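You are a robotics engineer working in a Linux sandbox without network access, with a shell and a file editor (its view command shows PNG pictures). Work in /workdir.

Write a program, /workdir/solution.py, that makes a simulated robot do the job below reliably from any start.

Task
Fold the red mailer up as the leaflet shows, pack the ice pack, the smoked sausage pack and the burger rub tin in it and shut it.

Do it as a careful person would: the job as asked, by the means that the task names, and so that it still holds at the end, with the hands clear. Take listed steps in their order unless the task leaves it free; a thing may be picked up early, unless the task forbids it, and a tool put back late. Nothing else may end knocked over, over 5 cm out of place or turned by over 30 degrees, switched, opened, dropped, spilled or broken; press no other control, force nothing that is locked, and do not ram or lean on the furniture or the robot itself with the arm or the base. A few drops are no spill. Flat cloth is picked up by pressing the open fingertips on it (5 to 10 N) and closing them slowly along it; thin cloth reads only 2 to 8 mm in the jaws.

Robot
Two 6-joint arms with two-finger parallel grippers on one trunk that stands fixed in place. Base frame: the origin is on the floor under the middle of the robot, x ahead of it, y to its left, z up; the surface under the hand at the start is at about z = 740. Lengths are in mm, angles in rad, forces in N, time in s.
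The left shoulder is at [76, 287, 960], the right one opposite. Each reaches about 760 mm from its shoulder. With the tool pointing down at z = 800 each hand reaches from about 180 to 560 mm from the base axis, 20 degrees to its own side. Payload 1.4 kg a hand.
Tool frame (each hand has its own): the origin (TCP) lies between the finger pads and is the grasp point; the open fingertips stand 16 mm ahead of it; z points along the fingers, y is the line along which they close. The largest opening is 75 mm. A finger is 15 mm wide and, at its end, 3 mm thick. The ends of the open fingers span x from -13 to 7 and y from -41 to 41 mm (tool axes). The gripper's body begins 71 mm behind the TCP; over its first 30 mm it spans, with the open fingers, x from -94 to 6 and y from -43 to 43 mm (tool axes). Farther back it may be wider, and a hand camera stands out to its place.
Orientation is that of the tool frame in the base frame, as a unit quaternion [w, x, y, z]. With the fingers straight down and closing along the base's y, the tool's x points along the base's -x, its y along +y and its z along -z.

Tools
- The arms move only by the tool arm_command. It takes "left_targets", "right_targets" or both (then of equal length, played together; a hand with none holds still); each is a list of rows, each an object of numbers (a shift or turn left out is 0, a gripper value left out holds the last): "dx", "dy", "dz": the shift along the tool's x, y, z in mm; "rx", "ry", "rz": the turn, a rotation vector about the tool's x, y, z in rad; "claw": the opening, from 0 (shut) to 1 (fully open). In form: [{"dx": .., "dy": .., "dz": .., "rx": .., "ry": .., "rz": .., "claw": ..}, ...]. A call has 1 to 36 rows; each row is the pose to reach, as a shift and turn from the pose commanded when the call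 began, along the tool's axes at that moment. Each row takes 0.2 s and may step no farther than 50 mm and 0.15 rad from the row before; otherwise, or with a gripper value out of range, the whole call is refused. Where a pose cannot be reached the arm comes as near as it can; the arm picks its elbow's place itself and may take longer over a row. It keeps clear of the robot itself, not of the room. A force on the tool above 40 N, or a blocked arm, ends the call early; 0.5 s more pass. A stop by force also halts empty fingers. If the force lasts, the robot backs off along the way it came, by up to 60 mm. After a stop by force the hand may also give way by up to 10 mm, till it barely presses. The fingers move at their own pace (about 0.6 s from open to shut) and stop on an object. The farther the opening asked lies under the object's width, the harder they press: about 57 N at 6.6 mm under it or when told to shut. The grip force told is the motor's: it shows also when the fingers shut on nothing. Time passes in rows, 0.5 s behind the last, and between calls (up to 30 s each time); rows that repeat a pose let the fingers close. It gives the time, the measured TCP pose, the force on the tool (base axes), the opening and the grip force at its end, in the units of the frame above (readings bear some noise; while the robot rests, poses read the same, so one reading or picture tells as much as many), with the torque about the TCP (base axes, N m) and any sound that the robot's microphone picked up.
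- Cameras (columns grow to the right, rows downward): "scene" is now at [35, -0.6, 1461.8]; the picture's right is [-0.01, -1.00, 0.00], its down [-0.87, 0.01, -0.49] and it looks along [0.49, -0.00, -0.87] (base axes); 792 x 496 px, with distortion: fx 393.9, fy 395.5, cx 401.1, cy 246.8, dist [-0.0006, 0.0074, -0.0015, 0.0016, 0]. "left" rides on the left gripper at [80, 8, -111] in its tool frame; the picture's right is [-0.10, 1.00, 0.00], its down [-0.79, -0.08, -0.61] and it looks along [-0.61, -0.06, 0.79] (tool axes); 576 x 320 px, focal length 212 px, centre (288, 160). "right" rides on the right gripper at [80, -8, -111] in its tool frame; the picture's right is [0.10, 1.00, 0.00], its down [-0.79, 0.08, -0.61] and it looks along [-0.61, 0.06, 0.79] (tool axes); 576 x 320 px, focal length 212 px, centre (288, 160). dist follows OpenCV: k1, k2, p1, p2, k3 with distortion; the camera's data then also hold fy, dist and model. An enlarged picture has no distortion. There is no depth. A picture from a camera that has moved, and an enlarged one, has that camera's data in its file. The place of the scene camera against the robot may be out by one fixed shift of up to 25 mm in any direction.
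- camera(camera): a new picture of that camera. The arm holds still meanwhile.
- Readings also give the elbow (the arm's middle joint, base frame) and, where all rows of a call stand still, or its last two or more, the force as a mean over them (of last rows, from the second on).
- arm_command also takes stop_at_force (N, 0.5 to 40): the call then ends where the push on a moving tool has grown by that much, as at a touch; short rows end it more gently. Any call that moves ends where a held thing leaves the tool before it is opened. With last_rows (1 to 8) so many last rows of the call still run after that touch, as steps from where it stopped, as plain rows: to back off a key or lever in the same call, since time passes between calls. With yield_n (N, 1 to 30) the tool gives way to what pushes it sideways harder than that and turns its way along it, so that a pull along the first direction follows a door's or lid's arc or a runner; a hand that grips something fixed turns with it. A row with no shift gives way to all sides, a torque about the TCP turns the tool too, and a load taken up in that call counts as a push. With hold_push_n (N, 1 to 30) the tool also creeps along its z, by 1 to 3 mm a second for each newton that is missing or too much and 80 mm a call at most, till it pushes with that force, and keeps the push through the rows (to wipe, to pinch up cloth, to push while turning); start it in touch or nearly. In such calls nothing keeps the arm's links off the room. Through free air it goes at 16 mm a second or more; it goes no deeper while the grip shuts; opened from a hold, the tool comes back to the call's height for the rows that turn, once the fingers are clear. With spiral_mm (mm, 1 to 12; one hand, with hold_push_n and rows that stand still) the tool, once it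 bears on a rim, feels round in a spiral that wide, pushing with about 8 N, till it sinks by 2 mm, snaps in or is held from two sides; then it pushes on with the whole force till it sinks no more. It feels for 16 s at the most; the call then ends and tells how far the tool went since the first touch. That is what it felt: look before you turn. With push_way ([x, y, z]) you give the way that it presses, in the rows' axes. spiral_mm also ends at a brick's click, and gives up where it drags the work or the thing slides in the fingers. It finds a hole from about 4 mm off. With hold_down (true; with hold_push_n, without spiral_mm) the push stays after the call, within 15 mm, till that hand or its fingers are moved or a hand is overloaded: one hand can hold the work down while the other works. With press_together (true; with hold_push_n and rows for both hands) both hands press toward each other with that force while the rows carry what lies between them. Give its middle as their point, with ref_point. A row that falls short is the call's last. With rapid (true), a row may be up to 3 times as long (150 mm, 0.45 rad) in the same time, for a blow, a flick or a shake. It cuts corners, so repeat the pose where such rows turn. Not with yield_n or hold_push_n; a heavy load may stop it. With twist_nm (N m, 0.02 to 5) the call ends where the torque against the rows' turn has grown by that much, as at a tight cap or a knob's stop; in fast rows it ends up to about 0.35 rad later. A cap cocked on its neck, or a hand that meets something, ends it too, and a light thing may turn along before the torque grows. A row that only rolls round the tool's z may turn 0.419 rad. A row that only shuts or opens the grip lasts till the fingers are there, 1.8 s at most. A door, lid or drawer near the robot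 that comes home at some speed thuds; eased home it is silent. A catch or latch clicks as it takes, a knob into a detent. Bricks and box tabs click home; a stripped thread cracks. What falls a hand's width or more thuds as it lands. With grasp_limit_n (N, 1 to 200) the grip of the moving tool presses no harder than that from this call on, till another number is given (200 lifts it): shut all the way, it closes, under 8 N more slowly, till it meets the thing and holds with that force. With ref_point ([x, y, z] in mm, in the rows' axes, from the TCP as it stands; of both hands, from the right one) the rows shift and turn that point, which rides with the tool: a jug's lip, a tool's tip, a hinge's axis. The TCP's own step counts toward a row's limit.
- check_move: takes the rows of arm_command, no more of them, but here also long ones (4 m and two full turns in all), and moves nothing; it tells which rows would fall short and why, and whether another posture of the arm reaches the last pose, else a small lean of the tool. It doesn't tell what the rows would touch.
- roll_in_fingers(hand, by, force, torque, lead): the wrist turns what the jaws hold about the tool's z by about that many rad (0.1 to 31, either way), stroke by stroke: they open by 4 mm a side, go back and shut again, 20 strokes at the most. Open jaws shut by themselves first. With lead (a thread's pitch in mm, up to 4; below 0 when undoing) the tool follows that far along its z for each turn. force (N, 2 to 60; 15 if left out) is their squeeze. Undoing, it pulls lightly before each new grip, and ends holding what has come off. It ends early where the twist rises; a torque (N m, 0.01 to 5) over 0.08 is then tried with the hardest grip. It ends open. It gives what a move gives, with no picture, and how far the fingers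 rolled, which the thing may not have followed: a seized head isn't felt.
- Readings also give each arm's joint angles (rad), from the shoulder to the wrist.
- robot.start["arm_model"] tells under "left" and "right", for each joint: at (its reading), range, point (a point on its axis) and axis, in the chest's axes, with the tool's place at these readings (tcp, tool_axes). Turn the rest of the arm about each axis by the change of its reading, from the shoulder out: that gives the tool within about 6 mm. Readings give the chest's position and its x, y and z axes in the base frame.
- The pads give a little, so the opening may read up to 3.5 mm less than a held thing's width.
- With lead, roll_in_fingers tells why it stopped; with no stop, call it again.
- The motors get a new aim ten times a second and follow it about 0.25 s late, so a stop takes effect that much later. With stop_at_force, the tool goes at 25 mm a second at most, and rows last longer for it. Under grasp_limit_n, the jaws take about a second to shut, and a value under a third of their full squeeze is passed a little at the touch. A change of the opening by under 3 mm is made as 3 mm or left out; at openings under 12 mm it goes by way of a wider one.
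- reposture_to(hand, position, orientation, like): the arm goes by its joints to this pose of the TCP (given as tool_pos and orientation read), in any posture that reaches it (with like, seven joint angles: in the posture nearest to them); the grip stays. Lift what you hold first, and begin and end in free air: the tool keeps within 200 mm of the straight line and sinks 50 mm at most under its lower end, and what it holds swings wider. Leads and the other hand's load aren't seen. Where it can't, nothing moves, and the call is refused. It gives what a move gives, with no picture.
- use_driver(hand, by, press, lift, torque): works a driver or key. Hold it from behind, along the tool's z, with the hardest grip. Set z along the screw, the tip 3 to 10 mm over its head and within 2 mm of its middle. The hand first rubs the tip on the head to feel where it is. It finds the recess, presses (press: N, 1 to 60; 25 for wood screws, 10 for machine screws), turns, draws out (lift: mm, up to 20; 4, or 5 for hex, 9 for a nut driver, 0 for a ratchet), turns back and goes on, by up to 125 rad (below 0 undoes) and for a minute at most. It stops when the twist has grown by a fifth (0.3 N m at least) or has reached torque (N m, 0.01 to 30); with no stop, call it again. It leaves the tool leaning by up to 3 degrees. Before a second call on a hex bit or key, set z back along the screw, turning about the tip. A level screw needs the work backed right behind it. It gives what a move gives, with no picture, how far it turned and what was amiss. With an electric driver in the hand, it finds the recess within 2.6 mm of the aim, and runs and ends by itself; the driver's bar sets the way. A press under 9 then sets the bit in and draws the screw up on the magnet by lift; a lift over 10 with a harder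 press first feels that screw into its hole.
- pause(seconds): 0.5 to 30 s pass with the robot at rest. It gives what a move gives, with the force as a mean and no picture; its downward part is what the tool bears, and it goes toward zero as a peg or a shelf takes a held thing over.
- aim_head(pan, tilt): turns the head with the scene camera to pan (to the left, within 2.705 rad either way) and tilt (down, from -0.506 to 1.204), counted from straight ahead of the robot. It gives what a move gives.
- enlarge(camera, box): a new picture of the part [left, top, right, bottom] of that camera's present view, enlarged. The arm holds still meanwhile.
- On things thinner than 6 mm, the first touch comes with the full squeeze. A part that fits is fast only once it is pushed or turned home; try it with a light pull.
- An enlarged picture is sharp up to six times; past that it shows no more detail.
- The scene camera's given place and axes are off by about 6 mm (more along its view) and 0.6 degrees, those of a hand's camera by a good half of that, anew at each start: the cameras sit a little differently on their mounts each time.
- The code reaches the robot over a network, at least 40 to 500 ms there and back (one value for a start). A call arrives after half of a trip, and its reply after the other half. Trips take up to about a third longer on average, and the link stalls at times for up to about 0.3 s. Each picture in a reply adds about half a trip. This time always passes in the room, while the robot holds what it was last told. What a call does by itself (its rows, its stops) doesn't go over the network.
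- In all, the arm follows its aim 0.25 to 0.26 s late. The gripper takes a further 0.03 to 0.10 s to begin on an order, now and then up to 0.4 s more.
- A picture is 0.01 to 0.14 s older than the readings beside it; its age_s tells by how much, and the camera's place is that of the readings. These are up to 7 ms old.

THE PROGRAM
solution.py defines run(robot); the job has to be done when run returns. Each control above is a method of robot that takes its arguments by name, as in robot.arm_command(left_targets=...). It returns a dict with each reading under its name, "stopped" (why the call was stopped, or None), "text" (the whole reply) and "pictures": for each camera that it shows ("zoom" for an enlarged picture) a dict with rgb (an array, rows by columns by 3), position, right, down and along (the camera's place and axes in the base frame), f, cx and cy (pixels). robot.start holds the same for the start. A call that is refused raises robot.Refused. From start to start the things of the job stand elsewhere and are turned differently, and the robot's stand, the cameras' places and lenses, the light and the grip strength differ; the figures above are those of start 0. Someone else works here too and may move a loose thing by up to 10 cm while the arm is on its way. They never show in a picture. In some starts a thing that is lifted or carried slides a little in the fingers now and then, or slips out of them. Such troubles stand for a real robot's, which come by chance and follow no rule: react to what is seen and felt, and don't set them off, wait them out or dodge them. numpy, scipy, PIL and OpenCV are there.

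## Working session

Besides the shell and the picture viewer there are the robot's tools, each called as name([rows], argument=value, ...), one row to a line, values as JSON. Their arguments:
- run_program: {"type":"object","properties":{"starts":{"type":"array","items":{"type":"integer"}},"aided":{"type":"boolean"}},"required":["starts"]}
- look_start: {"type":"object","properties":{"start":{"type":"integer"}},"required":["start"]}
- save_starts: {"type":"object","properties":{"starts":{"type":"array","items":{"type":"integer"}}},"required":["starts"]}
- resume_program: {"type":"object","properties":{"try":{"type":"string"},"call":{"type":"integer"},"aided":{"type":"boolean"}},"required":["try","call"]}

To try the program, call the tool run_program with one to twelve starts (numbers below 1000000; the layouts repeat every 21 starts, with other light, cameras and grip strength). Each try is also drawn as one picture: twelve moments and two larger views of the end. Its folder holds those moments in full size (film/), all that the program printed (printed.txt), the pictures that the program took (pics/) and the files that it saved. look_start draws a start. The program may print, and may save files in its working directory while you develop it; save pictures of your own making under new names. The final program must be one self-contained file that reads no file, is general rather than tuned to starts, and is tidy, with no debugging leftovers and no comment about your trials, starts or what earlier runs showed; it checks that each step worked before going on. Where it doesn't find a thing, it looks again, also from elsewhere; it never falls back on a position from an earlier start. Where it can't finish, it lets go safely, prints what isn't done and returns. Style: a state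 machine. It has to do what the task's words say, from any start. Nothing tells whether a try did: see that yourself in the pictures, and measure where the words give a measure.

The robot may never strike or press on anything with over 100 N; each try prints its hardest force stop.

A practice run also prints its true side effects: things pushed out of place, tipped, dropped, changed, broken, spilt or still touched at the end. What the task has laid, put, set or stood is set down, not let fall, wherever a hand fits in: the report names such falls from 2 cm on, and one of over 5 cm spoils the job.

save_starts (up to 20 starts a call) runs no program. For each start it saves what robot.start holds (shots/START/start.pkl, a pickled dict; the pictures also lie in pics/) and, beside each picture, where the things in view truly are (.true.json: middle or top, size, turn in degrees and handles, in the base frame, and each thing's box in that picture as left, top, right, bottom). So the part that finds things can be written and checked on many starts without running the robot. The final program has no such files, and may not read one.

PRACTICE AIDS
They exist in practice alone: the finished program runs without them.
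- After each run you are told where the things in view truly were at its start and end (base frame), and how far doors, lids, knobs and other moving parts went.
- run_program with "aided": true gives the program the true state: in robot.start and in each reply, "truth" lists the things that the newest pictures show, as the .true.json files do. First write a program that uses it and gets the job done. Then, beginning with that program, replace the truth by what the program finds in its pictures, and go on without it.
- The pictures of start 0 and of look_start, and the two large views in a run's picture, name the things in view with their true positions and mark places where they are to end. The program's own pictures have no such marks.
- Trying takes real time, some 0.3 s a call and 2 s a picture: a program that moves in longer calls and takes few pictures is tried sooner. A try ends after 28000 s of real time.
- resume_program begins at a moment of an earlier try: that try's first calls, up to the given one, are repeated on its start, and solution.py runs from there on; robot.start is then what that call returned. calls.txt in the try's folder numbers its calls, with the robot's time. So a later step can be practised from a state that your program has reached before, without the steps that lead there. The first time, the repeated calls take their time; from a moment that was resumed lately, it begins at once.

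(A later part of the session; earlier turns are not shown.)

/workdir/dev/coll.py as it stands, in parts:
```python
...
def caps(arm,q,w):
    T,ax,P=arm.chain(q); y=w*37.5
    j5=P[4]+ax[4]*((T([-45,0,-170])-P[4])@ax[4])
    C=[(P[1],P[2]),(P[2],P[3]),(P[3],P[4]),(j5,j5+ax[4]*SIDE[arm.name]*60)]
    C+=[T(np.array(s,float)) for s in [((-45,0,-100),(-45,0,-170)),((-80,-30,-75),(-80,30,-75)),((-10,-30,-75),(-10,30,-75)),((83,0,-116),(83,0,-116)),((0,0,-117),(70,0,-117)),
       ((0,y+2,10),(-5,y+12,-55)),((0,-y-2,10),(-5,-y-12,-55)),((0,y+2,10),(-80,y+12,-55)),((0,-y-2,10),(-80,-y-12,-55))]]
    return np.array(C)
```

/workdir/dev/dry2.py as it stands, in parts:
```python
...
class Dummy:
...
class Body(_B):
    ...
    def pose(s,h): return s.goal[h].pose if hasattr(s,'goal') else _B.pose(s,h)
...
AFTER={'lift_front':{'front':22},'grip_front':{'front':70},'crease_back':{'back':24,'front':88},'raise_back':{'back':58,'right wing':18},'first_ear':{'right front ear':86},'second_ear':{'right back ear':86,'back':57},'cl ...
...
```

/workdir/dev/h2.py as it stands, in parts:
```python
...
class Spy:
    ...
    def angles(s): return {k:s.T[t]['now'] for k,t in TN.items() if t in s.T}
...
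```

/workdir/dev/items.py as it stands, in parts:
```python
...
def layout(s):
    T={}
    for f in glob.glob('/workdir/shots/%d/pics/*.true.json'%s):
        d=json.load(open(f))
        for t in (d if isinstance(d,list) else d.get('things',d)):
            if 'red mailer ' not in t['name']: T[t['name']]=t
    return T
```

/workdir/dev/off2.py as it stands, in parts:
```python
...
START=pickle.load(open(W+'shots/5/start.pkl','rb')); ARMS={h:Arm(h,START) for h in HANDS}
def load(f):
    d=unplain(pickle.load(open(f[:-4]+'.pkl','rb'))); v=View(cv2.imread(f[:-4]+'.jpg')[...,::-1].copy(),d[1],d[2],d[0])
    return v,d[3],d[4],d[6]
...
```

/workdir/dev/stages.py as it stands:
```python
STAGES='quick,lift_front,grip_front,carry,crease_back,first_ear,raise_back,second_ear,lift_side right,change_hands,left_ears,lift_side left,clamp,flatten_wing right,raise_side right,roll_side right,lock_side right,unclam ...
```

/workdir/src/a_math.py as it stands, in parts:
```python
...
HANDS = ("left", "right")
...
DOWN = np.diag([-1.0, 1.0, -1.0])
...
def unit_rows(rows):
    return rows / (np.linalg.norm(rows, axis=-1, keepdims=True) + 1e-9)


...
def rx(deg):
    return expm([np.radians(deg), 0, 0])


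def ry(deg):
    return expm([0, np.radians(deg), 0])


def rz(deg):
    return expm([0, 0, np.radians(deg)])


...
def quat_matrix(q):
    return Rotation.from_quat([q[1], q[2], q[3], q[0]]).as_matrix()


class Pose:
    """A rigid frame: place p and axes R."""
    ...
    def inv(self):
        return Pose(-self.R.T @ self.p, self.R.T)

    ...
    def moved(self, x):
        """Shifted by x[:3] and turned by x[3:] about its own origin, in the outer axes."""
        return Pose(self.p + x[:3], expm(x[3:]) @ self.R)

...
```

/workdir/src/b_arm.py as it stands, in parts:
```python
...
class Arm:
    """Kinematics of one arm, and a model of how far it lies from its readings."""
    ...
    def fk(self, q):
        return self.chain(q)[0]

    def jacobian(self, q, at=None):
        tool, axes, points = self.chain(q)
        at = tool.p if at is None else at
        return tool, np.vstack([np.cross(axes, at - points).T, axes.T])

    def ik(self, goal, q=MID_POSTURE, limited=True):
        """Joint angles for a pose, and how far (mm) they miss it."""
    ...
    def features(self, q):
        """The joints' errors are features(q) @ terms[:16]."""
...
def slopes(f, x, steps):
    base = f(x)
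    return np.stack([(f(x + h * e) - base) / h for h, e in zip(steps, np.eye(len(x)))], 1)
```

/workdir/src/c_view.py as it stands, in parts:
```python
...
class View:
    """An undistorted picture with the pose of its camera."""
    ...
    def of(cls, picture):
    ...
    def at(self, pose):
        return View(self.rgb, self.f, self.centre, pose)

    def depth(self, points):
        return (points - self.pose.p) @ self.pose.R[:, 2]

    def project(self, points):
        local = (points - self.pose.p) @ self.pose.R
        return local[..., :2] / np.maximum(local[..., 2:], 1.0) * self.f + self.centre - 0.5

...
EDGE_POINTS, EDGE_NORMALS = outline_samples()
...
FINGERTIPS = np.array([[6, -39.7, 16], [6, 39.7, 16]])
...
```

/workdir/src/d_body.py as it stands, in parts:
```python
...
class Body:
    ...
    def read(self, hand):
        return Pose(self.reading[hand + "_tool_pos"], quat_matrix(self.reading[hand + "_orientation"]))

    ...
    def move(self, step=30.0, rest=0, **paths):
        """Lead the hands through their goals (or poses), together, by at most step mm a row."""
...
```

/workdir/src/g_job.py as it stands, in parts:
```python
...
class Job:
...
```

```bash
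cd /workdir && cat dev/h2.py dev/stages.py dev/e3.py dev/dry2.py dev/items.py dev/off2.py dev/vfit.py tools/mk2.sh tools/last.sh; head -c 600 dev/t5.py
```

```text
import json, pickle, time, traceback, base64, zlib, sys
np.set_printoptions(precision=1, suppress=True, linewidth=220)
LOG = open('log.txt', 'w')
def say(*a): print(*a, file=LOG, flush=True)
TN={'front':'front wall','back':'back wall','lid':'lid','tuck':'tuck flap'}
for _h in HANDS: TN.update({_h+' front ear':_h+' front ear',_h+' back ear':_h+' back ear',_h+' outer':_h+' outer wall',_h+' top':_h+' wall top',_h+' inner':_h+' inner wall',_h+' wing':_h+' lid wing'})
def short(n): return ''.join(w[0].upper() for w in n.split()[:-1])+n.split()[-1]
class Spy:
    def __init__(s, robot):
        s._r = robot; s.start = robot.start; s.Refused = robot.Refused; s.T = {}; s.n = 0; s.clock = 0; s.new={}; s.said={}; s.note(robot.start)
    def note(s, r):
        if r.get('truth'): s.new = {t['name'].replace('red mailer ', ''): t for t in r['truth']}; s.T.update(s.new)
        s.clock = r.get('clock', s.clock)
    def __getattr__(s, name):
        f = getattr(s._r, name)
        def g(**k):
            s.n += 1; r = f(**k); s.note(r)
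            if r.get('stopped'): say('  STOP', s.n, r['stopped'])
            extra = [l for l in r['text'].split('\n') if 'sound' in l or 'heard' in l or 'of reach' in l]
            if extra: say('  TEXT', s.n, extra)
            return r
        return g
    def angles(s): return {k:s.T[t]['now'] for k,t in TN.items() if t in s.T}
    def box(s): m=s.T['red mailer']; return Pose([*m['centre'][:2],740],rz(m['yaw']+90))
    def changes(s):
        if 'red mailer' not in s.T: return ''
        m=s.T['red mailer']; now={short(k):round(v) for k,v in s.angles().items()}; out=[]
            if abs(v-s.said.get(k,0))>=2: out.append('%s=%d'%(k,v)); s.said[k]=v
        p=np.array([*m['centre'],m['yaw']+90,m.get('tilt') or 0])
        if np.abs(p-s.said.get('@',0)).max()>=1.5: out.append('@%d,%d,%d,%d t%d'%tuple(p)); s.said['@']=p
        for k in ('ice pack','smoked sausage pack','burger rub tin'):
            if k in s.T:
                t=s.T[k]; p=np.array([*t['centre'],t['yaw'],t.get('tilt') or 0])
                if np.abs(p-s.said.get(k,0)).max()>=2.5: out.append(k[:3]+'@%d,%d,%d,%d t%d'%tuple(p)); s.said[k]=p
        return ' '.join(out)
def save(name, view): cv2.imwrite(name + '.jpg', view.rgb[..., ::-1], [cv2.IMWRITE_JPEG_QUALITY, 92])
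def plain(o,seen=None):
    if isinstance(o,dict): return {k:plain(v) for k,v in o.items() if k not in('robot','pictures','truth') and not (k in('body','mailer') and 'mirror' in o)}
    if isinstance(o,(list,tuple)): return type(o)(plain(v) for v in o)
    if isinstance(o,View): return {'__c':'View',**plain(dict(o.__dict__,rgb=np.zeros_like(o.rgb) if o.rgb is not None else None))}
    if type(o).__name__ in globals() and hasattr(o,'__dict__'): return {'__c':type(o).__name__,**plain(o.__dict__)}
    return o
def unplain(o):
    if isinstance(o,dict):
        d={k:unplain(v) for k,v in o.items() if k!='__c'}
        if '__c' not in o: return d
        c=globals()[o['__c']]; r=c.__new__(c); r.__dict__.update(d); return r
    if isinstance(o,(list,tuple)): return type(o)(unplain(v) for v in o)
    return o
def fmt(v): return ','.join('%.0f'%a for a in v)
def hand_note(s,tag,at=TIP):
    b=s.body; M=s.mirror; g=M@s.mailer.pose.inv()(s.aimed()(M@at)); p=s.place(at)
    say(b.robot.n,s.name[0],tag,'at',fmt(p),'err',fmt(p-g),'F',fmt(M@s.mailer.pose.R.T@b.reading[s.name+'_wrist_force']),'w%.0f/%.0f'%(s.width(),b.reading[s.name+'_grasp_force']),'|',b.robot.changes())
Hand.note=hand_note
def true_look(s,hand=None,*a,**k):
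    r=s.robot; m=s.mailer
    v=s.body.scene(m.pose([[-150,-260,0],[-150,260,0],[200,260,0],[200,-260,0],[70,0,270]])); save('%03d_scene'%r.n,v); n=r.n
    m.angles.update(r.angles()); true=s.off*r.box()
    pickle.dump((plain(v.pose),v.f,v.centre,plain(true),m.angles,r.T['red mailer'],{h:(plain(s.body.pose(h)),s.body.width(h)) for h in HANDS}),open('%03d_scene.pkl'%n,'wb'))
    if abs(r.T['red mailer'].get('tilt') or 0)<4: m.pose=true
    say(n,'look',r.changes())
Job.look=true_look
def true_item(s,item):
    t=s.robot.T[item.name]; item.pose=s.off*Pose([*t['centre'][:2],t['foot_top_z'][0]],rz(t['yaw']))
Job.look_for=true_item
def quick(s):
    b=s.body
    b.move(45,left=s.left.parking,right=s.right.parking)
    b.robot.aim_head(pan=0.,tilt=1.08)
    v=b.scene(); box,sc=search_blank(v)
    v=b.scene(box(EDGE_POINTS)); cam,cov,cnt=fit_blank(v,box)
    turn=logm(cam.R@v.pose.R.T)[2]; fix=Pose(v.pose.p*[1,1,0],rz(-np.degrees(turn)))*Pose(-cam.p*[1,1,0],np.eye(3))
    box,cam=fix*box,fix*cam
    b.head_shift=cam.p-v.pose.p; b.head_turn=v.pose.R.T@cam.R; b.whole.pose=cam
    for h in HANDS:
        b.arm[h].terms=np.array(TERMS[h]); b.goal[h].pose=b.arm[h].true_pose(b.posture[h],b.command[h])
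    s.mailer.pose=box; s.off=box*s.robot.box().inv()
Job.quick=quick
def run(robot):
    try:
        if RESUME:
            d=pickle.loads(zlib.decompress(base64.b64decode(RESUME))); j=unplain(d['x']); j.robot=j.body.robot=Spy(robot); j.robot.n=d['n']; j.robot.T=d['T']; j.robot.changes()
            for h in (j.left,j.right): h.body,h.mailer=j.body,j.mailer
            j.body.__dict__.setdefault('clicks',0); j.body.__dict__.setdefault('adrift',set()); j.__dict__.setdefault('items',make_items())
        else: j=Job(Spy(robot)); j.stage=0
        while j.stage<len(STAGES):
            name,*a=STAGES[j.stage].split(); getattr(j,name)(*[getattr(j,h) for h in a]); j.stage+=1
            pickle.dump({'x':plain(j),'n':j.robot.n,'T':j.robot.T},open('ck%d.pk'%j.stage,'wb')); say('==',name,'ck',j.stage,'call',j.robot.n,'t',j.robot.clock)
    except Exception: say([l.strip()[-40:] for l in traceback.format_exc().split('\n') if 'line' in l][1:4],traceback.format_exc().split('\n')[-2][:400])
STAGES='quick,lift_front,grip_front,carry,crease_back,first_ear,raise_back,second_ear,lift_side right,change_hands,left_ears,lift_side left,clamp,flatten_wing right,raise_side right,roll_side right,lock_side right,unclamp left,raise_side left,roll_side left,lock_side left,leave_sides,pack,hold_front left,fold_tuck,turn_wing right,press_wing right,release left,hold_front right,turn_wing left,press_wing left,release right,lower_lid,shut,press_home'.split(',')
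def park(h): return Pose([230,SIDE[h]*470,1000],rz(-SIDE[h]*20)@DOWN)
def tool(p,R,at=(0,0,16)): return Pose(np.asarray(p,float)-R@np.asarray(at,float),R)
def survey(b,n=8,seed=0):
    b.move(45,left=park('left'),right=park('right'))
    b.robot.aim_head(pan=0.,tilt=1.08)
    v=b.scene(); box,sc=search_blank(v)
    v=b.scene(box(EDGE_POINTS)); cam,cov,cnt=fit_blank(v,box); say('blank',box.p,box.yaw(),sc,cnt,cam.p-v.pose.p)
    turn=logm(cam.R@v.pose.R.T)[2]; fix=Pose(v.pose.p*[1,1,0],rz(-np.degrees(turn)))*Pose(-cam.p*[1,1,0],np.eye(3))
    box,cam=fix*box,fix*cam
    b.head_shift=cam.p-v.pose.p; b.head_turn=v.pose.R.T@cam.R; b.whole.pose=cam
    rng=np.random.default_rng(seed)
    for h in HANDS:
        s=SIDE[h]; arm=b.arm[h]; views=[]
        for k in range(n):
            while 1:
                p=box([rng.uniform(-90,120),s*rng.uniform(-40,190),rng.uniform(60,130)])
                R=ry(rng.uniform(-35,20))@rx(rng.uniform(-35,35))@rz(-s*rng.uniform(-30,130))@DOWN
                q,e=arm.ik(Pose(p,R))
                if e<1 and (q>arm.limits[:,0]+.2).all() and (q<arm.limits[:,1]-.2).all() and q[2]>.5 and arm.chain(q)[2][:,1].max()<420+(s<0)*500: break
            b.move(45,rest=1,**{h:Pose(p,R)}); v=b.hand_view(h); cam,cov,cnt=fit_blank(v,box)
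            say(h,cnt,cam.minus(v.pose)*[1,1,1,57,57,57])
            views.append(v)
            if cnt>50:
                arm.sightings.append((b.joints(h),b.read(h),v.mount,cam,cov)); b.recalibrate(h)
        tips=find_fingertips(views,v.mount); say('tips',tips-v.at(v.mount).project(FINGERTIPS),'model',v.at(arm.true_mount(v.mount)).project(FINGERTIPS)-v.at(v.mount).project(FINGERTIPS))
        arm.tip_sightings.append((View(None,v.f,v.centre,None),v.mount,FINGERTIPS,tips)); b.recalibrate(h)
        say(h,np.degrees(arm.terms[:16]),arm.terms[16:19],np.degrees(arm.terms[19:22]),arm.terms[22:])
        b.move(45,**{h:[Pose(b.goal[h].pose.p*[1,1,0]+[0,0,930],b.goal[h].pose.R),park(h)]})
    return box
# offline dry run: python3 dev/dry2.py "x y yaw" first last [extra files]
import sys,pickle,glob,os
os.chdir('/tmp'); W='/workdir/'
for f in sorted(glob.glob(W+'src/*.py'))+[W+'dev/h2.py',W+'dev/stages.py',W+'dev/coll.py',W+'dev/chk.py']+[W+a for a in sys.argv[4:]]: exec(compile(open(f).read(),f[9:],'exec'))
RAD=np.array([45,45,45,40,30,14,12,15,8,7,8,5,5.])
START=pickle.load(open(W+'shots/5/start.pkl','rb'))
class Dummy:
    n=0;clock=0;T={};start=START
    def __getattr__(s,k): return lambda **a: {'text':''}
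_B=Body
class Body(_B):
    def __init__(s,r):
        _B.__init__(s,r); s.worst={}; s.rows=0; s.calls=0
    def pose(s,h): return s.goal[h].pose if hasattr(s,'goal') else _B.pose(s,h)
    def joints(s,h): return s.posture[h] if hasattr(s,'goal') else _B.joints(s,h)
    def width(s,h): return s.goal[h].width if hasattr(s,'goal') else 75
    def note(s,k,v,info):
        if v<s.worst.get(k,(1e9,))[0]: s.worst[k]=(v,info)
    def send(s,rows,o):
        n=len(next(iter(rows.values()))); s.rows+=n; s.calls+=1; s.reading=dict(s.reading,text='heard: click',stopped=None)
        for i in range(n):
            for h,r in rows.items(): s.command[h],s.posture[h],s.goal[h]=r[i]
            C={h:caps(s.arm[h],s.posture[h],s.goal[h].width/75) for h in HANDS}
            d=segdist(C['left'],C['right'])-RAD[:,None]-RAD; k=d.argmin(); s.note('arms',d.min(),NAMES[k//13]+'/'+NAMES[k%13])
            for h in rows:
                a,q=s.arm[h],s.posture[h]; lim=a.limits.copy(); lim[2,0]=np.radians(25)
                m=np.degrees(np.minimum(q-lim[:,0],lim[:,1]-q)); s.note('joint',m.min(),h[0]+str(m.argmin()+1))
                P=C[h][2:,0,None]+(C[h][2:,1]-C[h][2:,0])[:,None]*np.linspace(0,1,5)[:,None]
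                d=np.hypot(np.maximum(P[...,0]-165,0),np.maximum(np.abs(P[...,2]-833)-36,0)).min(1)-RAD[2:]; s.note('body',d.min(),h[0]+NAMES[2+d.argmin()])
                G=caps(a,a.ik(s.goal[h].pose,q,False)[0],s.goal[h].width/75); d=G[:9,:,2].min(1)-RAD[:9]-740; s.note('table',d.min(),h[0]+NAMES[d.argmin()])
                y=s.goal[h].width/2+24; d=s.goal[h].pose(np.array([[a_,b_*y,c_] for a_,c_ in((6,-60),(-95,-55),(-55,-35)) for b_ in(1,-1)]))[:,2].min()-740; s.note('table',d,h[0]+'knuckle')
                if WATCH:
                    s.note('armlid',arm_clear(a,q,J.mailer.pose,J.mailer.angles),h[0])
                    for nme,(d,part) in clear(J.mailer.pose.inv()*s.goal[h].pose,s.goal[h].width,J.mailer.angles).items():
                        if nme!='table' and any(w in nme for w in WATCH): s.note(short(nme),d,h[0]+part)
        return True
WATCH=os.environ.get('WATCH','').split(',') if os.environ.get('WATCH') else []
def rep(tag):
    b=J.body; lim={'arms':30,'body':10,'joint':6,'table':15}
    t=' '.join('%s=%d(%s)%s'%(k,v,i,'!!' if v<lim.get(k,0) else '') for k,(v,i) in b.worst.items() if v<lim.get(k,0)+12)
    if t: print('  ',tag,t)
    b.worst={}
Hand.note=lambda s,tag,*a: rep(s.name[0]+' '+tag)
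Job.look=lambda s,*a,**k: rep('look')
AFTER={'lift_front':{'front':22},'grip_front':{'front':70},'crease_back':{'back':24,'front':88},'raise_back':{'back':58,'right wing':18},'first_ear':{'right front ear':86},'second_ear':{'right back ear':86,'back':57},'clamp':{'back':90},'left_ears':{'left back ear':86,'left front ear':86}}
for h in HANDS: AFTER['lift_side '+h]={h+' inner':22}; AFTER['raise_side '+h]={h+' inner':50,h+' outer':53}; AFTER['lock_side '+h]={h+' inner':95,h+' outer':90,h+' top':85}; AFTER['turn_wing '+h]={h+' wing':47}; AFTER['press_wing '+h]={h+' wing':98}
AFTER['flatten_wing right']={'right wing':0}; AFTER['fold_tuck']={'tuck':74}; AFTER['lower_lid']={'lid':50}; AFTER['shut']={'lid':76,'tuck':100}; AFTER['fold_wings']={'left wing':50,'right wing':50}
IT={'ice pack':(523,-243,84),'smoked sausage pack':(309,390,0),'burger rub tin':(394,-354,-58)}
Job.look_for=lambda s,i: setattr(i,'pose',Pose([*IT[i.name][:2],740],rz(IT[i.name][2])))
for pose in sys.argv[1].split(','):
    bx,by,ba=map(float,pose.split()); J=Job(Dummy()); J.mailer.pose=Pose([bx,by,740],rz(ba)); J.body.move(45,left=J.left.parking,right=J.right.parking); J.body.worst={}; print('box',pose)
    for i,st in enumerate(STAGES[:int(sys.argv[3])]):
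        if i>=int(sys.argv[2]):
            name,*a=st.split(); r0=J.body.rows
            try: getattr(J,name)(*[getattr(J,h) for h in a]); rep('end'); print(i,st,J.body.rows-r0)
            except OutOfReach as e: print('  FAIL',st,e,[l.strip()[-40:] for l in traceback.format_exc().split('\n') if 'src/' in l][:2]); break
        J.mailer.angles.update(AFTER.get(st,{}))
import json,glob
def layout(s):
    T={}
    for f in glob.glob('/workdir/shots/%d/pics/*.true.json'%s):
        d=json.load(open(f))
        for t in (d if isinstance(d,list) else d.get('things',d)):
            if 'red mailer ' not in t['name']: T[t['name']]=t
    return T
import sys,pickle,glob,os
W='/workdir/'; _cwd=os.getcwd(); os.chdir('/tmp')
for f in sorted(glob.glob(W+'src/*.py'))+[W+'dev/h2.py',W+'dev/coll.py',W+'dev/chk.py']: exec(compile(open(f).read(),f[9:],'exec'))
os.chdir(_cwd)
START=pickle.load(open(W+'shots/5/start.pkl','rb')); ARMS={h:Arm(h,START) for h in HANDS}
def load(f):
    d=unplain(pickle.load(open(f[:-4]+'.pkl','rb'))); v=View(cv2.imread(f[:-4]+'.jpg')[...,::-1].copy(),d[1],d[2],d[0])
    return v,d[3],d[4],d[6]
def line(im,v,P,c,closed=False): cv2.polylines(im,[np.round(v.project(np.asarray(P,float))*8).astype('i4')],closed,c,1,cv2.LINE_AA,3)
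exec(open('/workdir/dev/off2.py').read())
import time
def draw(v,state,fit=None,z=1):
    im=cv2.resize(v.rgb,None,fx=z,fy=z,interpolation=cv2.INTER_CUBIC); w=View(im,v.f*z,v.centre*z,v.pose)
    for o in Shape(state).outlines: line(im,w,o,(255,255,0),True)
    if fit:
        for p in fit.edges(state,2)[1]: cv2.circle(im,tuple(np.round((p+.5)*z-.5).astype(int)),1,(0,255,255),-1)
    return im[...,::-1]
if __name__=='__main__':
  rng=np.random.default_rng(0); ims=[]
  for f in sum([sorted(glob.glob(W+'runs/%s*_scene.jpg'%p)) for p in sys.argv[1:]],[]):
    v,box,ang,hands=load(f); true=np.r_[box.p[:2],box.yaw(),[ang[c] for c in CREASES]]
    spread=np.r_[6,6,2,np.full(16,3.)]; loose=[3+k for k in range(16) if true[3+k]>5]
    loose=list(rng.permutation(loose)[:3]); spread[loose]=14
    guess=true+rng.normal(size=19)*spread*.6
    col=np.median(v.rgb[-40:-10,300:500].reshape(-1,3),0)*1.1
    t=time.time(); F=MailerFit(v,col); x,sd=F.fit(guess,spread); e=x-true
    print(f[14:17],f[-13:-10],'%.1fs'%(time.time()-t),'pose %.1f,%.1f,%.1f'%tuple(e[:3]),'ag%.2f'%F.agreement(x),' '.join('%s%s %d%+.0f~%.0f'%('*'*(3+k in loose),short(c),true[3+k],e[3+k],sd[3+k]) for k,c in enumerate(CREASES) if abs(e[3+k])>2.5 and (sd[3+k]<1.5 or 3+k in loose)))
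    ims.append(draw(v,x,F))
  ims=ims[:6]; ims+=[0*ims[0]]*(-len(ims)%2); cv2.imwrite('/tmp/a.png',np.vstack([np.hstack(ims[i:i+2]) for i in range(0,len(ims),2)]))
#!/bin/bash
# mk2.sh [-r RUN STAGE] "stage,stage,..." files...
cd /workdir; R="RESUME=None"
if [ "$1" = -r ]; then R=$(python3 -c "
import glob,base64,zlib,pickle,sys
f=glob.glob('runs/%03d_*/ck$3.pk'%$2)[0]; d=open(f,'rb').read(); print(f,'call',pickle.loads(d)['n'],file=sys.stderr); print('RESUME=',repr(base64.b64encode(zlib.compress(d))))"); shift 3; fi
N=$1; shift
(cat $(ls src/*.py | LC_ALL=C sort) dev/h2.py dev/stages.py "$@"; echo "STAGES=STAGES[:$N]"; echo "$R") > solution.py; python3 -m py_compile solution.py
#!/bin/bash
cd /workdir; d=$(ls -d runs/* | tail -1); cat $d/log.txt; python3 tools/mont.py ${1:-4} ${2:-440} $d/[0-9]*.jpg
TERMS= {'left': [-0.004944710325600663, 0.0013354244937907123, -0.0035924055048428467, -0.034152160706707416, 0.043776773903639814, -0.06891342452223286, -0.008410361228032412, 0.008565185769505013, -0.0018032147244104195, -0.002016507831631225, -0.0031853036660047956, -0.0008910631927814824, -0.0004642606729233183, 0.000813457089283208, 0.007115414088340078, 0.0008567255662497194, -3.824737737984915, -1.621651492702388, 2.7562370046629456, -0.004239879512495696, 0.0007721957130777348, 0.001407690026186913, -13.159603545132077, -27.352508808833434, -0.4193694775926925], 'right': [0.00464257870
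```

```bash
cd /workdir && ls shots/0 shots/0/pics && cat tools/mont.py && python3 tools/mont.py 4 480 $(for i in 0 1 2 3 6 7 8 10 11 13 17 18; do ls shots/$i/pics/*scene.png; done) && python3 - <<'E'
exec(open('dev/items.py').read())
for s in range(20):
    T=layout(s); print(s,' | '.join('%s %d,%d,%d'%(k[:4],*t['centre'][:2],t['yaw']) for k,t in T.items()))
E
```

```text
shots/0:
pics
start.pkl

shots/0/pics:
000_left.json
000_left.png
000_left.true.json
000_right.json
000_right.png
000_right.true.json
000_scene.json
000_scene.png
000_scene.true.json
import sys,cv2,numpy as np,glob
# mont.py cols width files...
c,w=int(sys.argv[1]),int(sys.argv[2]); F=sys.argv[3:]; I=[]
for f in F:
    im=cv2.imread(f); s=w/im.shape[1]; im=cv2.resize(im,None,fx=s,fy=s,interpolation=cv2.INTER_AREA if s<1 else cv2.INTER_CUBIC); cv2.putText(im,f.split('/')[-1][:-4],(4,14),0,.5,(0,255,255)); I.append(im)
h=max(i.shape[0] for i in I); W=np.zeros((h*((len(I)+c-1)//c),w*c,3),'u1')
for j,im in enumerate(I): W[(j//c)*h:(j//c)*h+im.shape[0],(j%c)*w:(j%c)*w+im.shape[1]]=im[:,:w]
cv2.imwrite('/tmp/a.png',W)
0 red  389,79,-76 | ice  465,-324,-169 | smok 499,406,-25 | burg 360,-222,131
1 red  455,-21,-142 | ice  525,-356,113 | smok 434,336,-175 | burg 376,-396,-42
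2 red  369,-1,-90 | ice  520,-239,18 | smok 484,511,-82 | burg 242,-207,-26
3 red  285,-121,-73 | ice  461,-546,50 | smok 372,247,142 | burg 575,-335,138
4 red  381,6,-69 | ice  626,-225,151 | smok 299,380,117 | burg 391,-455,-142
5 red  392,21,-81 | ice  523,-243,84 | smok 309,390,0 | burg 394,-354,-58
6 red  393,57,-93 | ice  406,-319,164 | smok 303,396,46 | burg 539,-229,97
7 red  395,51,-86 | ice  435,-265,174 | smok 345,481,136 | burg 295,-374,124
8 red  308,8,-82 | ice  498,-438,142 | smok 370,338,155 | burg 463,-264,-174
9 red  401,-52,-78 | ice  543,-312,66 | smok 549,313,5 | burg 308,-454,105
10 red  329,-82,-89 | ice  650,-300,130 | smok 461,356,138 | burg 326,-415,-67
11 red  384,-2,-78 | ice  530,-354,-103 | smok 536,336,-41 | burg 406,-364,103
12 red  326,10,-94 | ice  519,-287,68 | smok 313,383,164 | burg 344,-421,120
13 red  410,-80,-82 | ice  637,-331,-68 | smok 450,380,-35 | burg 344,-413,-50
14 red  314,-102,-95 | ice  457,-376,85 | smok 297,343,31 | burg 332,-420,142
15 red  414,20,-65 | ice  499,-280,100 | smok 534,371,101 | burg 370,-284,-78
16 red  414,54,-93 | ice  555,-271,11 | smok 272,424,-116 | burg 403,-375,122
17 red  350,-140,-108 | ice  585,-406,16 | smok 311,207,-109 | burg 420,-456,-143
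18 red  384,-9,-173 | ice  459,-394,22 | smok 357,254,-47 | burg 296,-414,127
19 red  401,78,-88 | ice  600,-135,-133 | smok 529,506,-21 | burg 353,-263,-138
```

View /tmp/a.png

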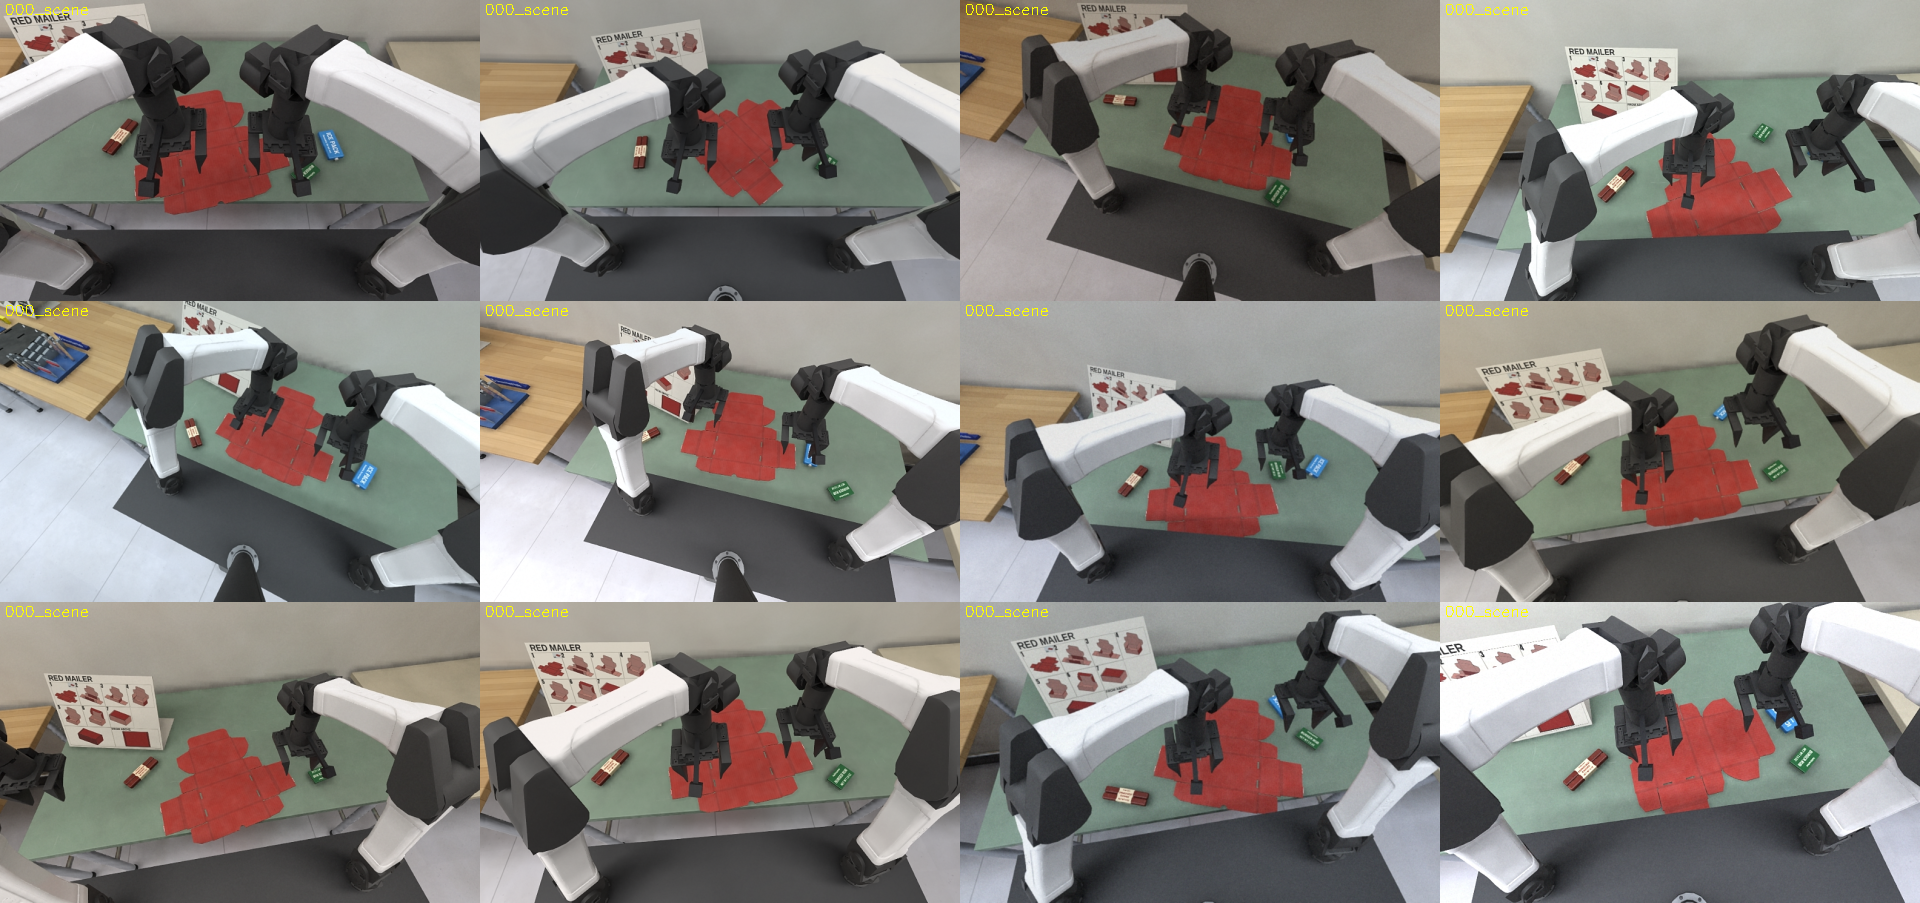

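```bash
cd /workdir && cat dev/coll.py dev/chk.py && cat > dev/design.py <<'E'
import sys; sys.argv=['x','385 0 0','1','1']
exec(open('/workdir/dev/dry2.py').read())
# collect working postures
Q={h:[] for h in HANDS}
_send=Body.send
def send(s,rows,o):
    _send(s,rows,o)
    for h,r in rows.items():
        if r[-1][2].pose.p[2]<950: Q[h].append(s.arm[h].ik(r[-1][2].pose,r[-1][1],False)[0])
Body.send=send
rep=lambda t:None
J=Job(Dummy()); J.mailer.pose=Pose([385,0,740],rz(0)); J.body.move(45,left=J.left.parking,right=J.right.parking)
for st in STAGES[1:]:
    name,*a=st.split(); getattr(J,name)(*[getattr(J,h) for h in a]); J.mailer.angles.update(AFTER.get(st,{}))
A={h:J.body.arm[h] for h in HANDS}
qs=np.array(Q['left']+[q*[-1,1,1,1,1,-1]+[0,0,0,0,0,0] for q in Q['right']])
print(len(qs)); print(np.degrees(np.percentile(Q['left'],[0,10,50,90,100],axis=0))); print(np.degrees(np.percentile(Q['right'],[0,10,50,90,100],axis=0)))
pickle.dump(Q,open('/workdir/dev/Q.pkl','wb'))
E
python3 dev/design.py
```

```text
# capsule model of the robot (offline design aid)
def segdist(A,B):
    """A (n,2,3), B (m,2,3) -> (n,m)"""
    p=A[:,None,0]; d1=A[:,None,1]-p; q=B[None,:,0]; d2=B[None,:,1]-q; r=p-q
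    a=(d1*d1).sum(-1)+1e-9; e=(d2*d2).sum(-1)+1e-9; f=(d2*r).sum(-1); c=(d1*r).sum(-1); b=(d1*d2).sum(-1)
    s=np.clip((b*f-c*e)/(a*e-b*b+1e-6),0,1); t=np.clip((b*s+f)/e,0,1); s=np.clip((b*t-c)/a,0,1)
    return np.linalg.norm(r+d1*s[...,None]-d2*t[...,None],axis=-1)
NAMES=['upper','fore','wrist','j5','motor','plateA','plateB','cam','stalk','fing+','fing-','back+','back-']
def caps(arm,q,w):
    T,ax,P=arm.chain(q); y=w*37.5
    j5=P[4]+ax[4]*((T([-45,0,-170])-P[4])@ax[4])
    C=[(P[1],P[2]),(P[2],P[3]),(P[3],P[4]),(j5,j5+ax[4]*SIDE[arm.name]*60)]
    C+=[T(np.array(s,float)) for s in [((-45,0,-100),(-45,0,-170)),((-80,-30,-75),(-80,30,-75)),((-10,-30,-75),(-10,30,-75)),((83,0,-116),(83,0,-116)),((0,0,-117),(70,0,-117)),
       ((0,y+2,10),(-5,y+12,-55)),((0,-y-2,10),(-5,-y-12,-55)),((0,y+2,10),(-80,y+12,-55)),((0,-y-2,10),(-80,-y-12,-55))]]
    return np.array(C)
# clearance of the hand against the folded blank (box frame)
def _hand_cloud(w):
    P=[];N=[]
    def add(n,p): P.append(p); N.extend([n]*len(p))
    g=lambda *a: np.stack(np.meshgrid(*a,indexing='ij'),-1).reshape(-1,len(a))
    for sy,nm in((1,'+'),(-1,'-')):
        for z in np.arange(16,-61,-3.):
            x0=np.interp(-z,[-16,35,50,60],[-6,-55,-95,-95]); th=np.interp(-z,[-16,12,55],[3,7,24]); xs=np.r_[np.arange(x0,6,3.),6]
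            add(('tip' if z>8 else 'fin')+nm,np.array([(x_,sy*(w/2+t),z) for x_ in xs for t in (0,th/2,th)]))
    add('plate',g(np.linspace(-95,6,20),np.linspace(-43,43,17),[-60,-67,-74,-81,-88]))
    a=np.linspace(0,6.28,24)
    add('motor',np.array([(-45+32*np.cos(t),32*np.sin(t),z) for t in a for z in np.arange(-88,-235,-7.)]))
    add('cam',g(np.linspace(68,98,5),np.linspace(-22,22,6),np.linspace(-131,-101,5))); add('cam',g(np.linspace(-10,70,12),[-10,10],[-124,-110]))
    return np.vstack(P),np.array(N)
_HC={}
def clear(pose,w,angles,skip=(),near=25):
    """pose in the box frame -> {panel: (distance, part)}"""
    k=round(w)
    if k not in _HC: _HC[k]=_hand_cloud(k)
    P,N=_HC[k]; W=pose(P); out={}
    i=W[:,2].argmin(); out['table']=(W[i,2],N[i])
    for n,pn in PANELS.items():
        if n in skip: continue
        pp=panel_pose(n,angles)
        if abs(pp.R[2,2]-1)<1e-3 and pp.p[2]<1: continue
        L=pp.inv()(W); m=np.abs(L[:,2]-1.4)<near+2
        if not m.any(): continue
        L=L[m]; A=pn.outline[:,:2]; B=np.roll(A,-1,0); d=B-A; r=L[:,None,:2]-A
        t=np.clip((r*d).sum(2)/((d*d).sum(1)+1e-9),0,1); e=np.linalg.norm(r-t[...,None]*d,axis=2).min(1)
        cross=((A[:,1]>L[:,None,1])!=(B[:,1]>L[:,None,1]))&(L[:,None,0]<A[:,0]+(L[:,None,1]-A[:,1])*d[:,0]/(d[:,1]+1e-12)); ins=cross.sum(1)%2==1
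        h=np.abs(L[:,2]-1.4); D=np.where(ins,h,np.hypot(e,h))-1.4
        D=np.where(ins&(h<2.6)&(np.char.find(N[m],'tip')<0),-e,D)
        i=D.argmin()
        if D[i]<near: out[n]=(D[i],N[m][i])
    return out
def short(n): return ''.join(w[0].upper() for w in n.split()[:-1])+n.split()[-1]
def show(c,near=15): return ' '.join('%s=%d(%s)'%(short(n),d,p) for n,(d,p) in sorted(c.items(),key=lambda t:t[1][0]) if d<near)
def arm_cloud(arm,q):
    C=caps(arm,q,0); a=unit(C[3,1]-C[3,0]); e1=unit(np.cross(a,[.01,.02,1])); e2=np.cross(a,e1); t=np.linspace(0,6.283,16)[:,None]
    B=np.vstack([C[3,0]+a*s_+29*(e1*np.cos(t)+e2*np.sin(t)) for s_ in np.arange(30,91,6.)])
    P=np.vstack([a+(b-a)*np.linspace(0,1,12)[:,None] for a,b in C[1:3]])
    return np.vstack([P,B]),np.r_[np.repeat([42,42],12),np.full(len(B),3)]
def arm_clear(arm,q,box,angles,names=('lid','tuck','left wing','right wing')):
    P,R=arm_cloud(arm,q); W=box.inv()(P); out=1e9
    for n in names:
        L=panel_pose(n,angles).inv()(W); A=PANELS[n].outline[:,:2]; d=np.roll(A,-1,0)-A; r=L[:,None,:2]-A
        t=np.clip((r*d).sum(2)/((d*d).sum(1)+1e-9),0,1); e=np.linalg.norm(r-t[...,None]*d,axis=2).min(1)
        ins=np.array([cv2.pointPolygonTest(A.astype('f4'),(float(a),float(b)),False)>0 for a,b in L[:,:2]])
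        out=min(out,(np.hypot(np.where(ins,0,e),L[:,2])-R).min())
        if (ins&(R==3)&(np.abs(L[:,2])<4)).any(): out=min(out,L[ins&(R==3),2].min()-3,-3) if L[ins&(R==3),2].mean()>0 else min(out,-L[ins&(R==3),2].max()-3)
    return out
box 385 0 0
331
[[-23.3 -18.8  44.  -50.6  29.9 -94.8]
 [  4.1   6.6 104.7 -26.1  45.3 -53.8]
 [ 36.9  27.  133.3  -3.   91.6  13.1]
 [ 53.2  37.6 144.9  43.2 116.8  32.4]
 [ 57.5  66.  160.9  88.2 128.7  85.7]]
[[-12.5 -26.9  38.4 -51.3  29.9 -94.8]
 [  2.1   8.1  80.2 -26.7  43.9 -67.6]
 [ 37.4  26.9 127.1  11.6  93.8  27.1]
 [ 45.   45.7 144.1  47.5 118.4  41.3]
 [ 49.4  78.  165.   67.8 128.7  85.7]]
```

```bash
cd /workdir && cat > dev/design2.py <<'E'
exec(open('/workdir/dev/off2.py').read())
Q=pickle.load(open(W+'dev/Q.pkl','rb')); QS=np.array(Q['left']+Q['right'])[::3]
arm=ARMS['left']; RAD=np.array([45,45,45,40,30,14,12,15,8,7,8,5,5.])
hv=View.of(START['pictures']['left']); mount=Pose(START['left_tool_pos'],quat_matrix(START['left_orientation'])).inv()*hv.pose
BL=[(389,79,14),(455,-21,-52),(285,-121,17),(308,8,8),(414,54,-3),(350,-140,-18),(384,-9,-83),(401,-52,12),(329,82,0)]
n=len(Arm.SPREAD); G=np.zeros((n,n))
for q in QS:
    T=arm.fk(q); J=arm.jacobian(q,T([0,0,16]))[1]; H=np.hstack([J[:3]@arm.features(q),np.zeros((3,6)),np.eye(3)]); G+=H.T@H/len(QS)
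def info(q,b):
    T=arm.fk(q); cam=T*mount; v=hv.at(cam); B=Pose([b[0],b[1],740],rz(b[2])); P=B(EDGE_POINTS); N=EDGE_NORMALS@B.R.T
    px=v.project(P); ok=(v.depth(P)>30)&(px[:,0]>15)&(px[:,0]<561)&(px[:,1]>15)&(px[:,1]<215)&(P[:,0]>215)&(np.linalg.norm(P-cam.p,axis=1)<520)
    if ok.sum()<70: return np.zeros((n,n)),ok.sum()
    al=v.project(P+.5*np.cross([0,0,1],N))-px; ac=unit_rows(al[:,::-1]*[1,-1])
    Jp=slopes(lambda x:((v.at(cam.moved(x)).project(P[ok])-px[ok])*ac[ok]).sum(1),np.zeros(6),[.1]*3+[1e-3]*3)
    cov=np.linalg.inv(Jp.T@Jp*.7+np.diag([1e-2]*3+[1e2]*3)); J=arm.jacobian(q,cam.p)[1]
    H=np.hstack([J@arm.features(q),np.kron(np.eye(2),T.R),np.eye(6)[:,:3]]); return H.T@np.linalg.inv(cov+(J*Arm.PLAY**2)@J.T)@H,ok.sum()
rng=np.random.default_rng(1); C=[]
while len(C)<500:
    p=np.round(rng.uniform([260,-20,815],[470,280,900])/10)*10; a=np.round(rng.uniform([-50,-55,-130],[30,30,60])/5)*5
    R=ry(a[0])@rx(a[1])@rz(a[2])@DOWN; q,e=arm.ik(Pose(p,R))
    if e>1 or min((q-arm.limits[:,0]).min(),(arm.limits[:,1]-q).min(),q[2]-.45)<np.radians(12): continue
    K=caps(arm,q,1); P=K[2:,0,None]+(K[2:,1]-K[2:,0])[:,None]*np.linspace(0,1,5)[:,None]
    if (np.hypot(np.maximum(P[...,0]-165,0),np.maximum(np.abs(P[...,2]-833)-36,0)).min(1)-RAD[2:]).min()<40: continue
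    if (K[:,:,2].min(1)-RAD).min()<740+55: continue
    if ((K[:,:,0]+RAD[:,None]>540)&(K[:,:,1]+RAD[:,None]>150)&(K[:,:,2]-RAD[:,None]<1030)).any(): continue
    I=[info(q,b) for b in BL]
    if np.mean([i[1]>=70 for i in I])<.75: continue
    C.append((np.r_[p,a],q,np.array([i[0] for i in I]),[i[1] for i in I]))
A0=np.diag(Arm.SPREAD**-2.)
tipH=np.zeros((4,n)); tipH[:,16:22]=slopes(lambda x:hv.at(mount.moved(x)).project(FINGERTIPS).ravel(),np.zeros(6),[.1]*3+[1e-3]*3); A0=A0+tipH.T@tipH/.5
def cost(A): return np.mean(np.trace(np.linalg.solve(A,G[None]),axis1=1,axis2=2))
S=[]
for k in range(10):
    A=A0+sum(C[i][2] for i in S); S.append(min(range(len(C)),key=lambda i:cost(A+C[i][2]) if i not in S else 1e9)); print(k,np.sqrt(cost(A+C[S[-1]][2])))
for r in range(2):
  for k in range(10):
    A=A0+sum(C[i][2] for j,i in enumerate(S) if j!=k); S[k]=min(range(len(C)),key=lambda i:cost(A+C[i][2]) if i not in S[:k]+S[k+1:] else 1e9)
print(np.sqrt(cost(A0+sum(C[i][2] for i in S))))
import itertools
o=[min(S,key=lambda i:np.abs(C[i][1]-arm.ik(Pose([230,470,1000],rz(-20)@DOWN))[0]).max())]
while len(o)<10: o.append(min([i for i in S if i not in o],key=lambda i:np.linalg.norm(C[i][1]-C[o[-1]][1])))
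for i in o: print(tuple(int(v) for v in C[i][0]),np.degrees(C[i][1]).round(),C[i][3])
E
time python3 dev/design2.py | sed 's/np.int64//g'
```

```text
0 10.782922562973226
1 5.751236817363238
2 3.493213536953792
3 2.7911866149206324
4 2.3320727185669905
5 1.9863306898463557
6 1.8308386313547766
7 1.6971488738235931
8 1.5887084941233223
9 1.5043658050301771
1.4677212180300192
(370, 240, 820, 5, -45, -85) [ -5.  27. 114.  48.  46. -91.] [(194), (155), (106), (166), (164), (124), (125), (171), (178)]
(320, 200, 870, -30, -15, -125) [ 31. -20. 158.   9.  92. -99.] [(169), (85), (106), (136), (135), (106), (109), (117), (111)]
(340, 0, 870, -45, -50, -115) [ 49.  15. 154. -51.  81. -82.] [(69), (137), (98), (70), (85), (108), (110), (111), (61)]
(430, 60, 840, -50, -45, -65) [ 29.  23. 142. -45.  69. -45.] [(101), (172), (110), (110), (122), (135), (131), (152), (100)]
(330, 110, 890, -35, -15, -30) [ 39.  -5. 136.  12.  99.   2.] [(190), (212), (126), (187), (165), (117), (161), (144), (184)]
(290, 110, 840, -30, -35, 55) [ 19.   1. 161. -20.  66.  73.] [(108), (100), (144), (151), (90), (99), (143), (141), (96)]
(370, 40, 830, -50, 20, 45) [ 55.  27. 116.  24. 142. 103.] [(189), (138), (104), (129), (195), (77), (104), (154), (154)]
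(440, 20, 840, 5, -10, 20) [28. 58. 52. 69. 79. 49.] [(82), (126), (138), (113), (83), (146), (127), (116), (89)]
(310, 210, 870, 20, -45, 35) [ -8.  33. 112.  63.  48.  25.] [(168), (81), (103), (126), (131), (106), (88), (110), (107)]
(460, 30, 900, -25, 20, -120) [ 49.  53.  56.  71. 122. -67.] [(120), (153), (129), (148), (132), (133), (143), (180), (78)]
real	0m7.793s
user	0m7.872s
sys	0m0.096s
```

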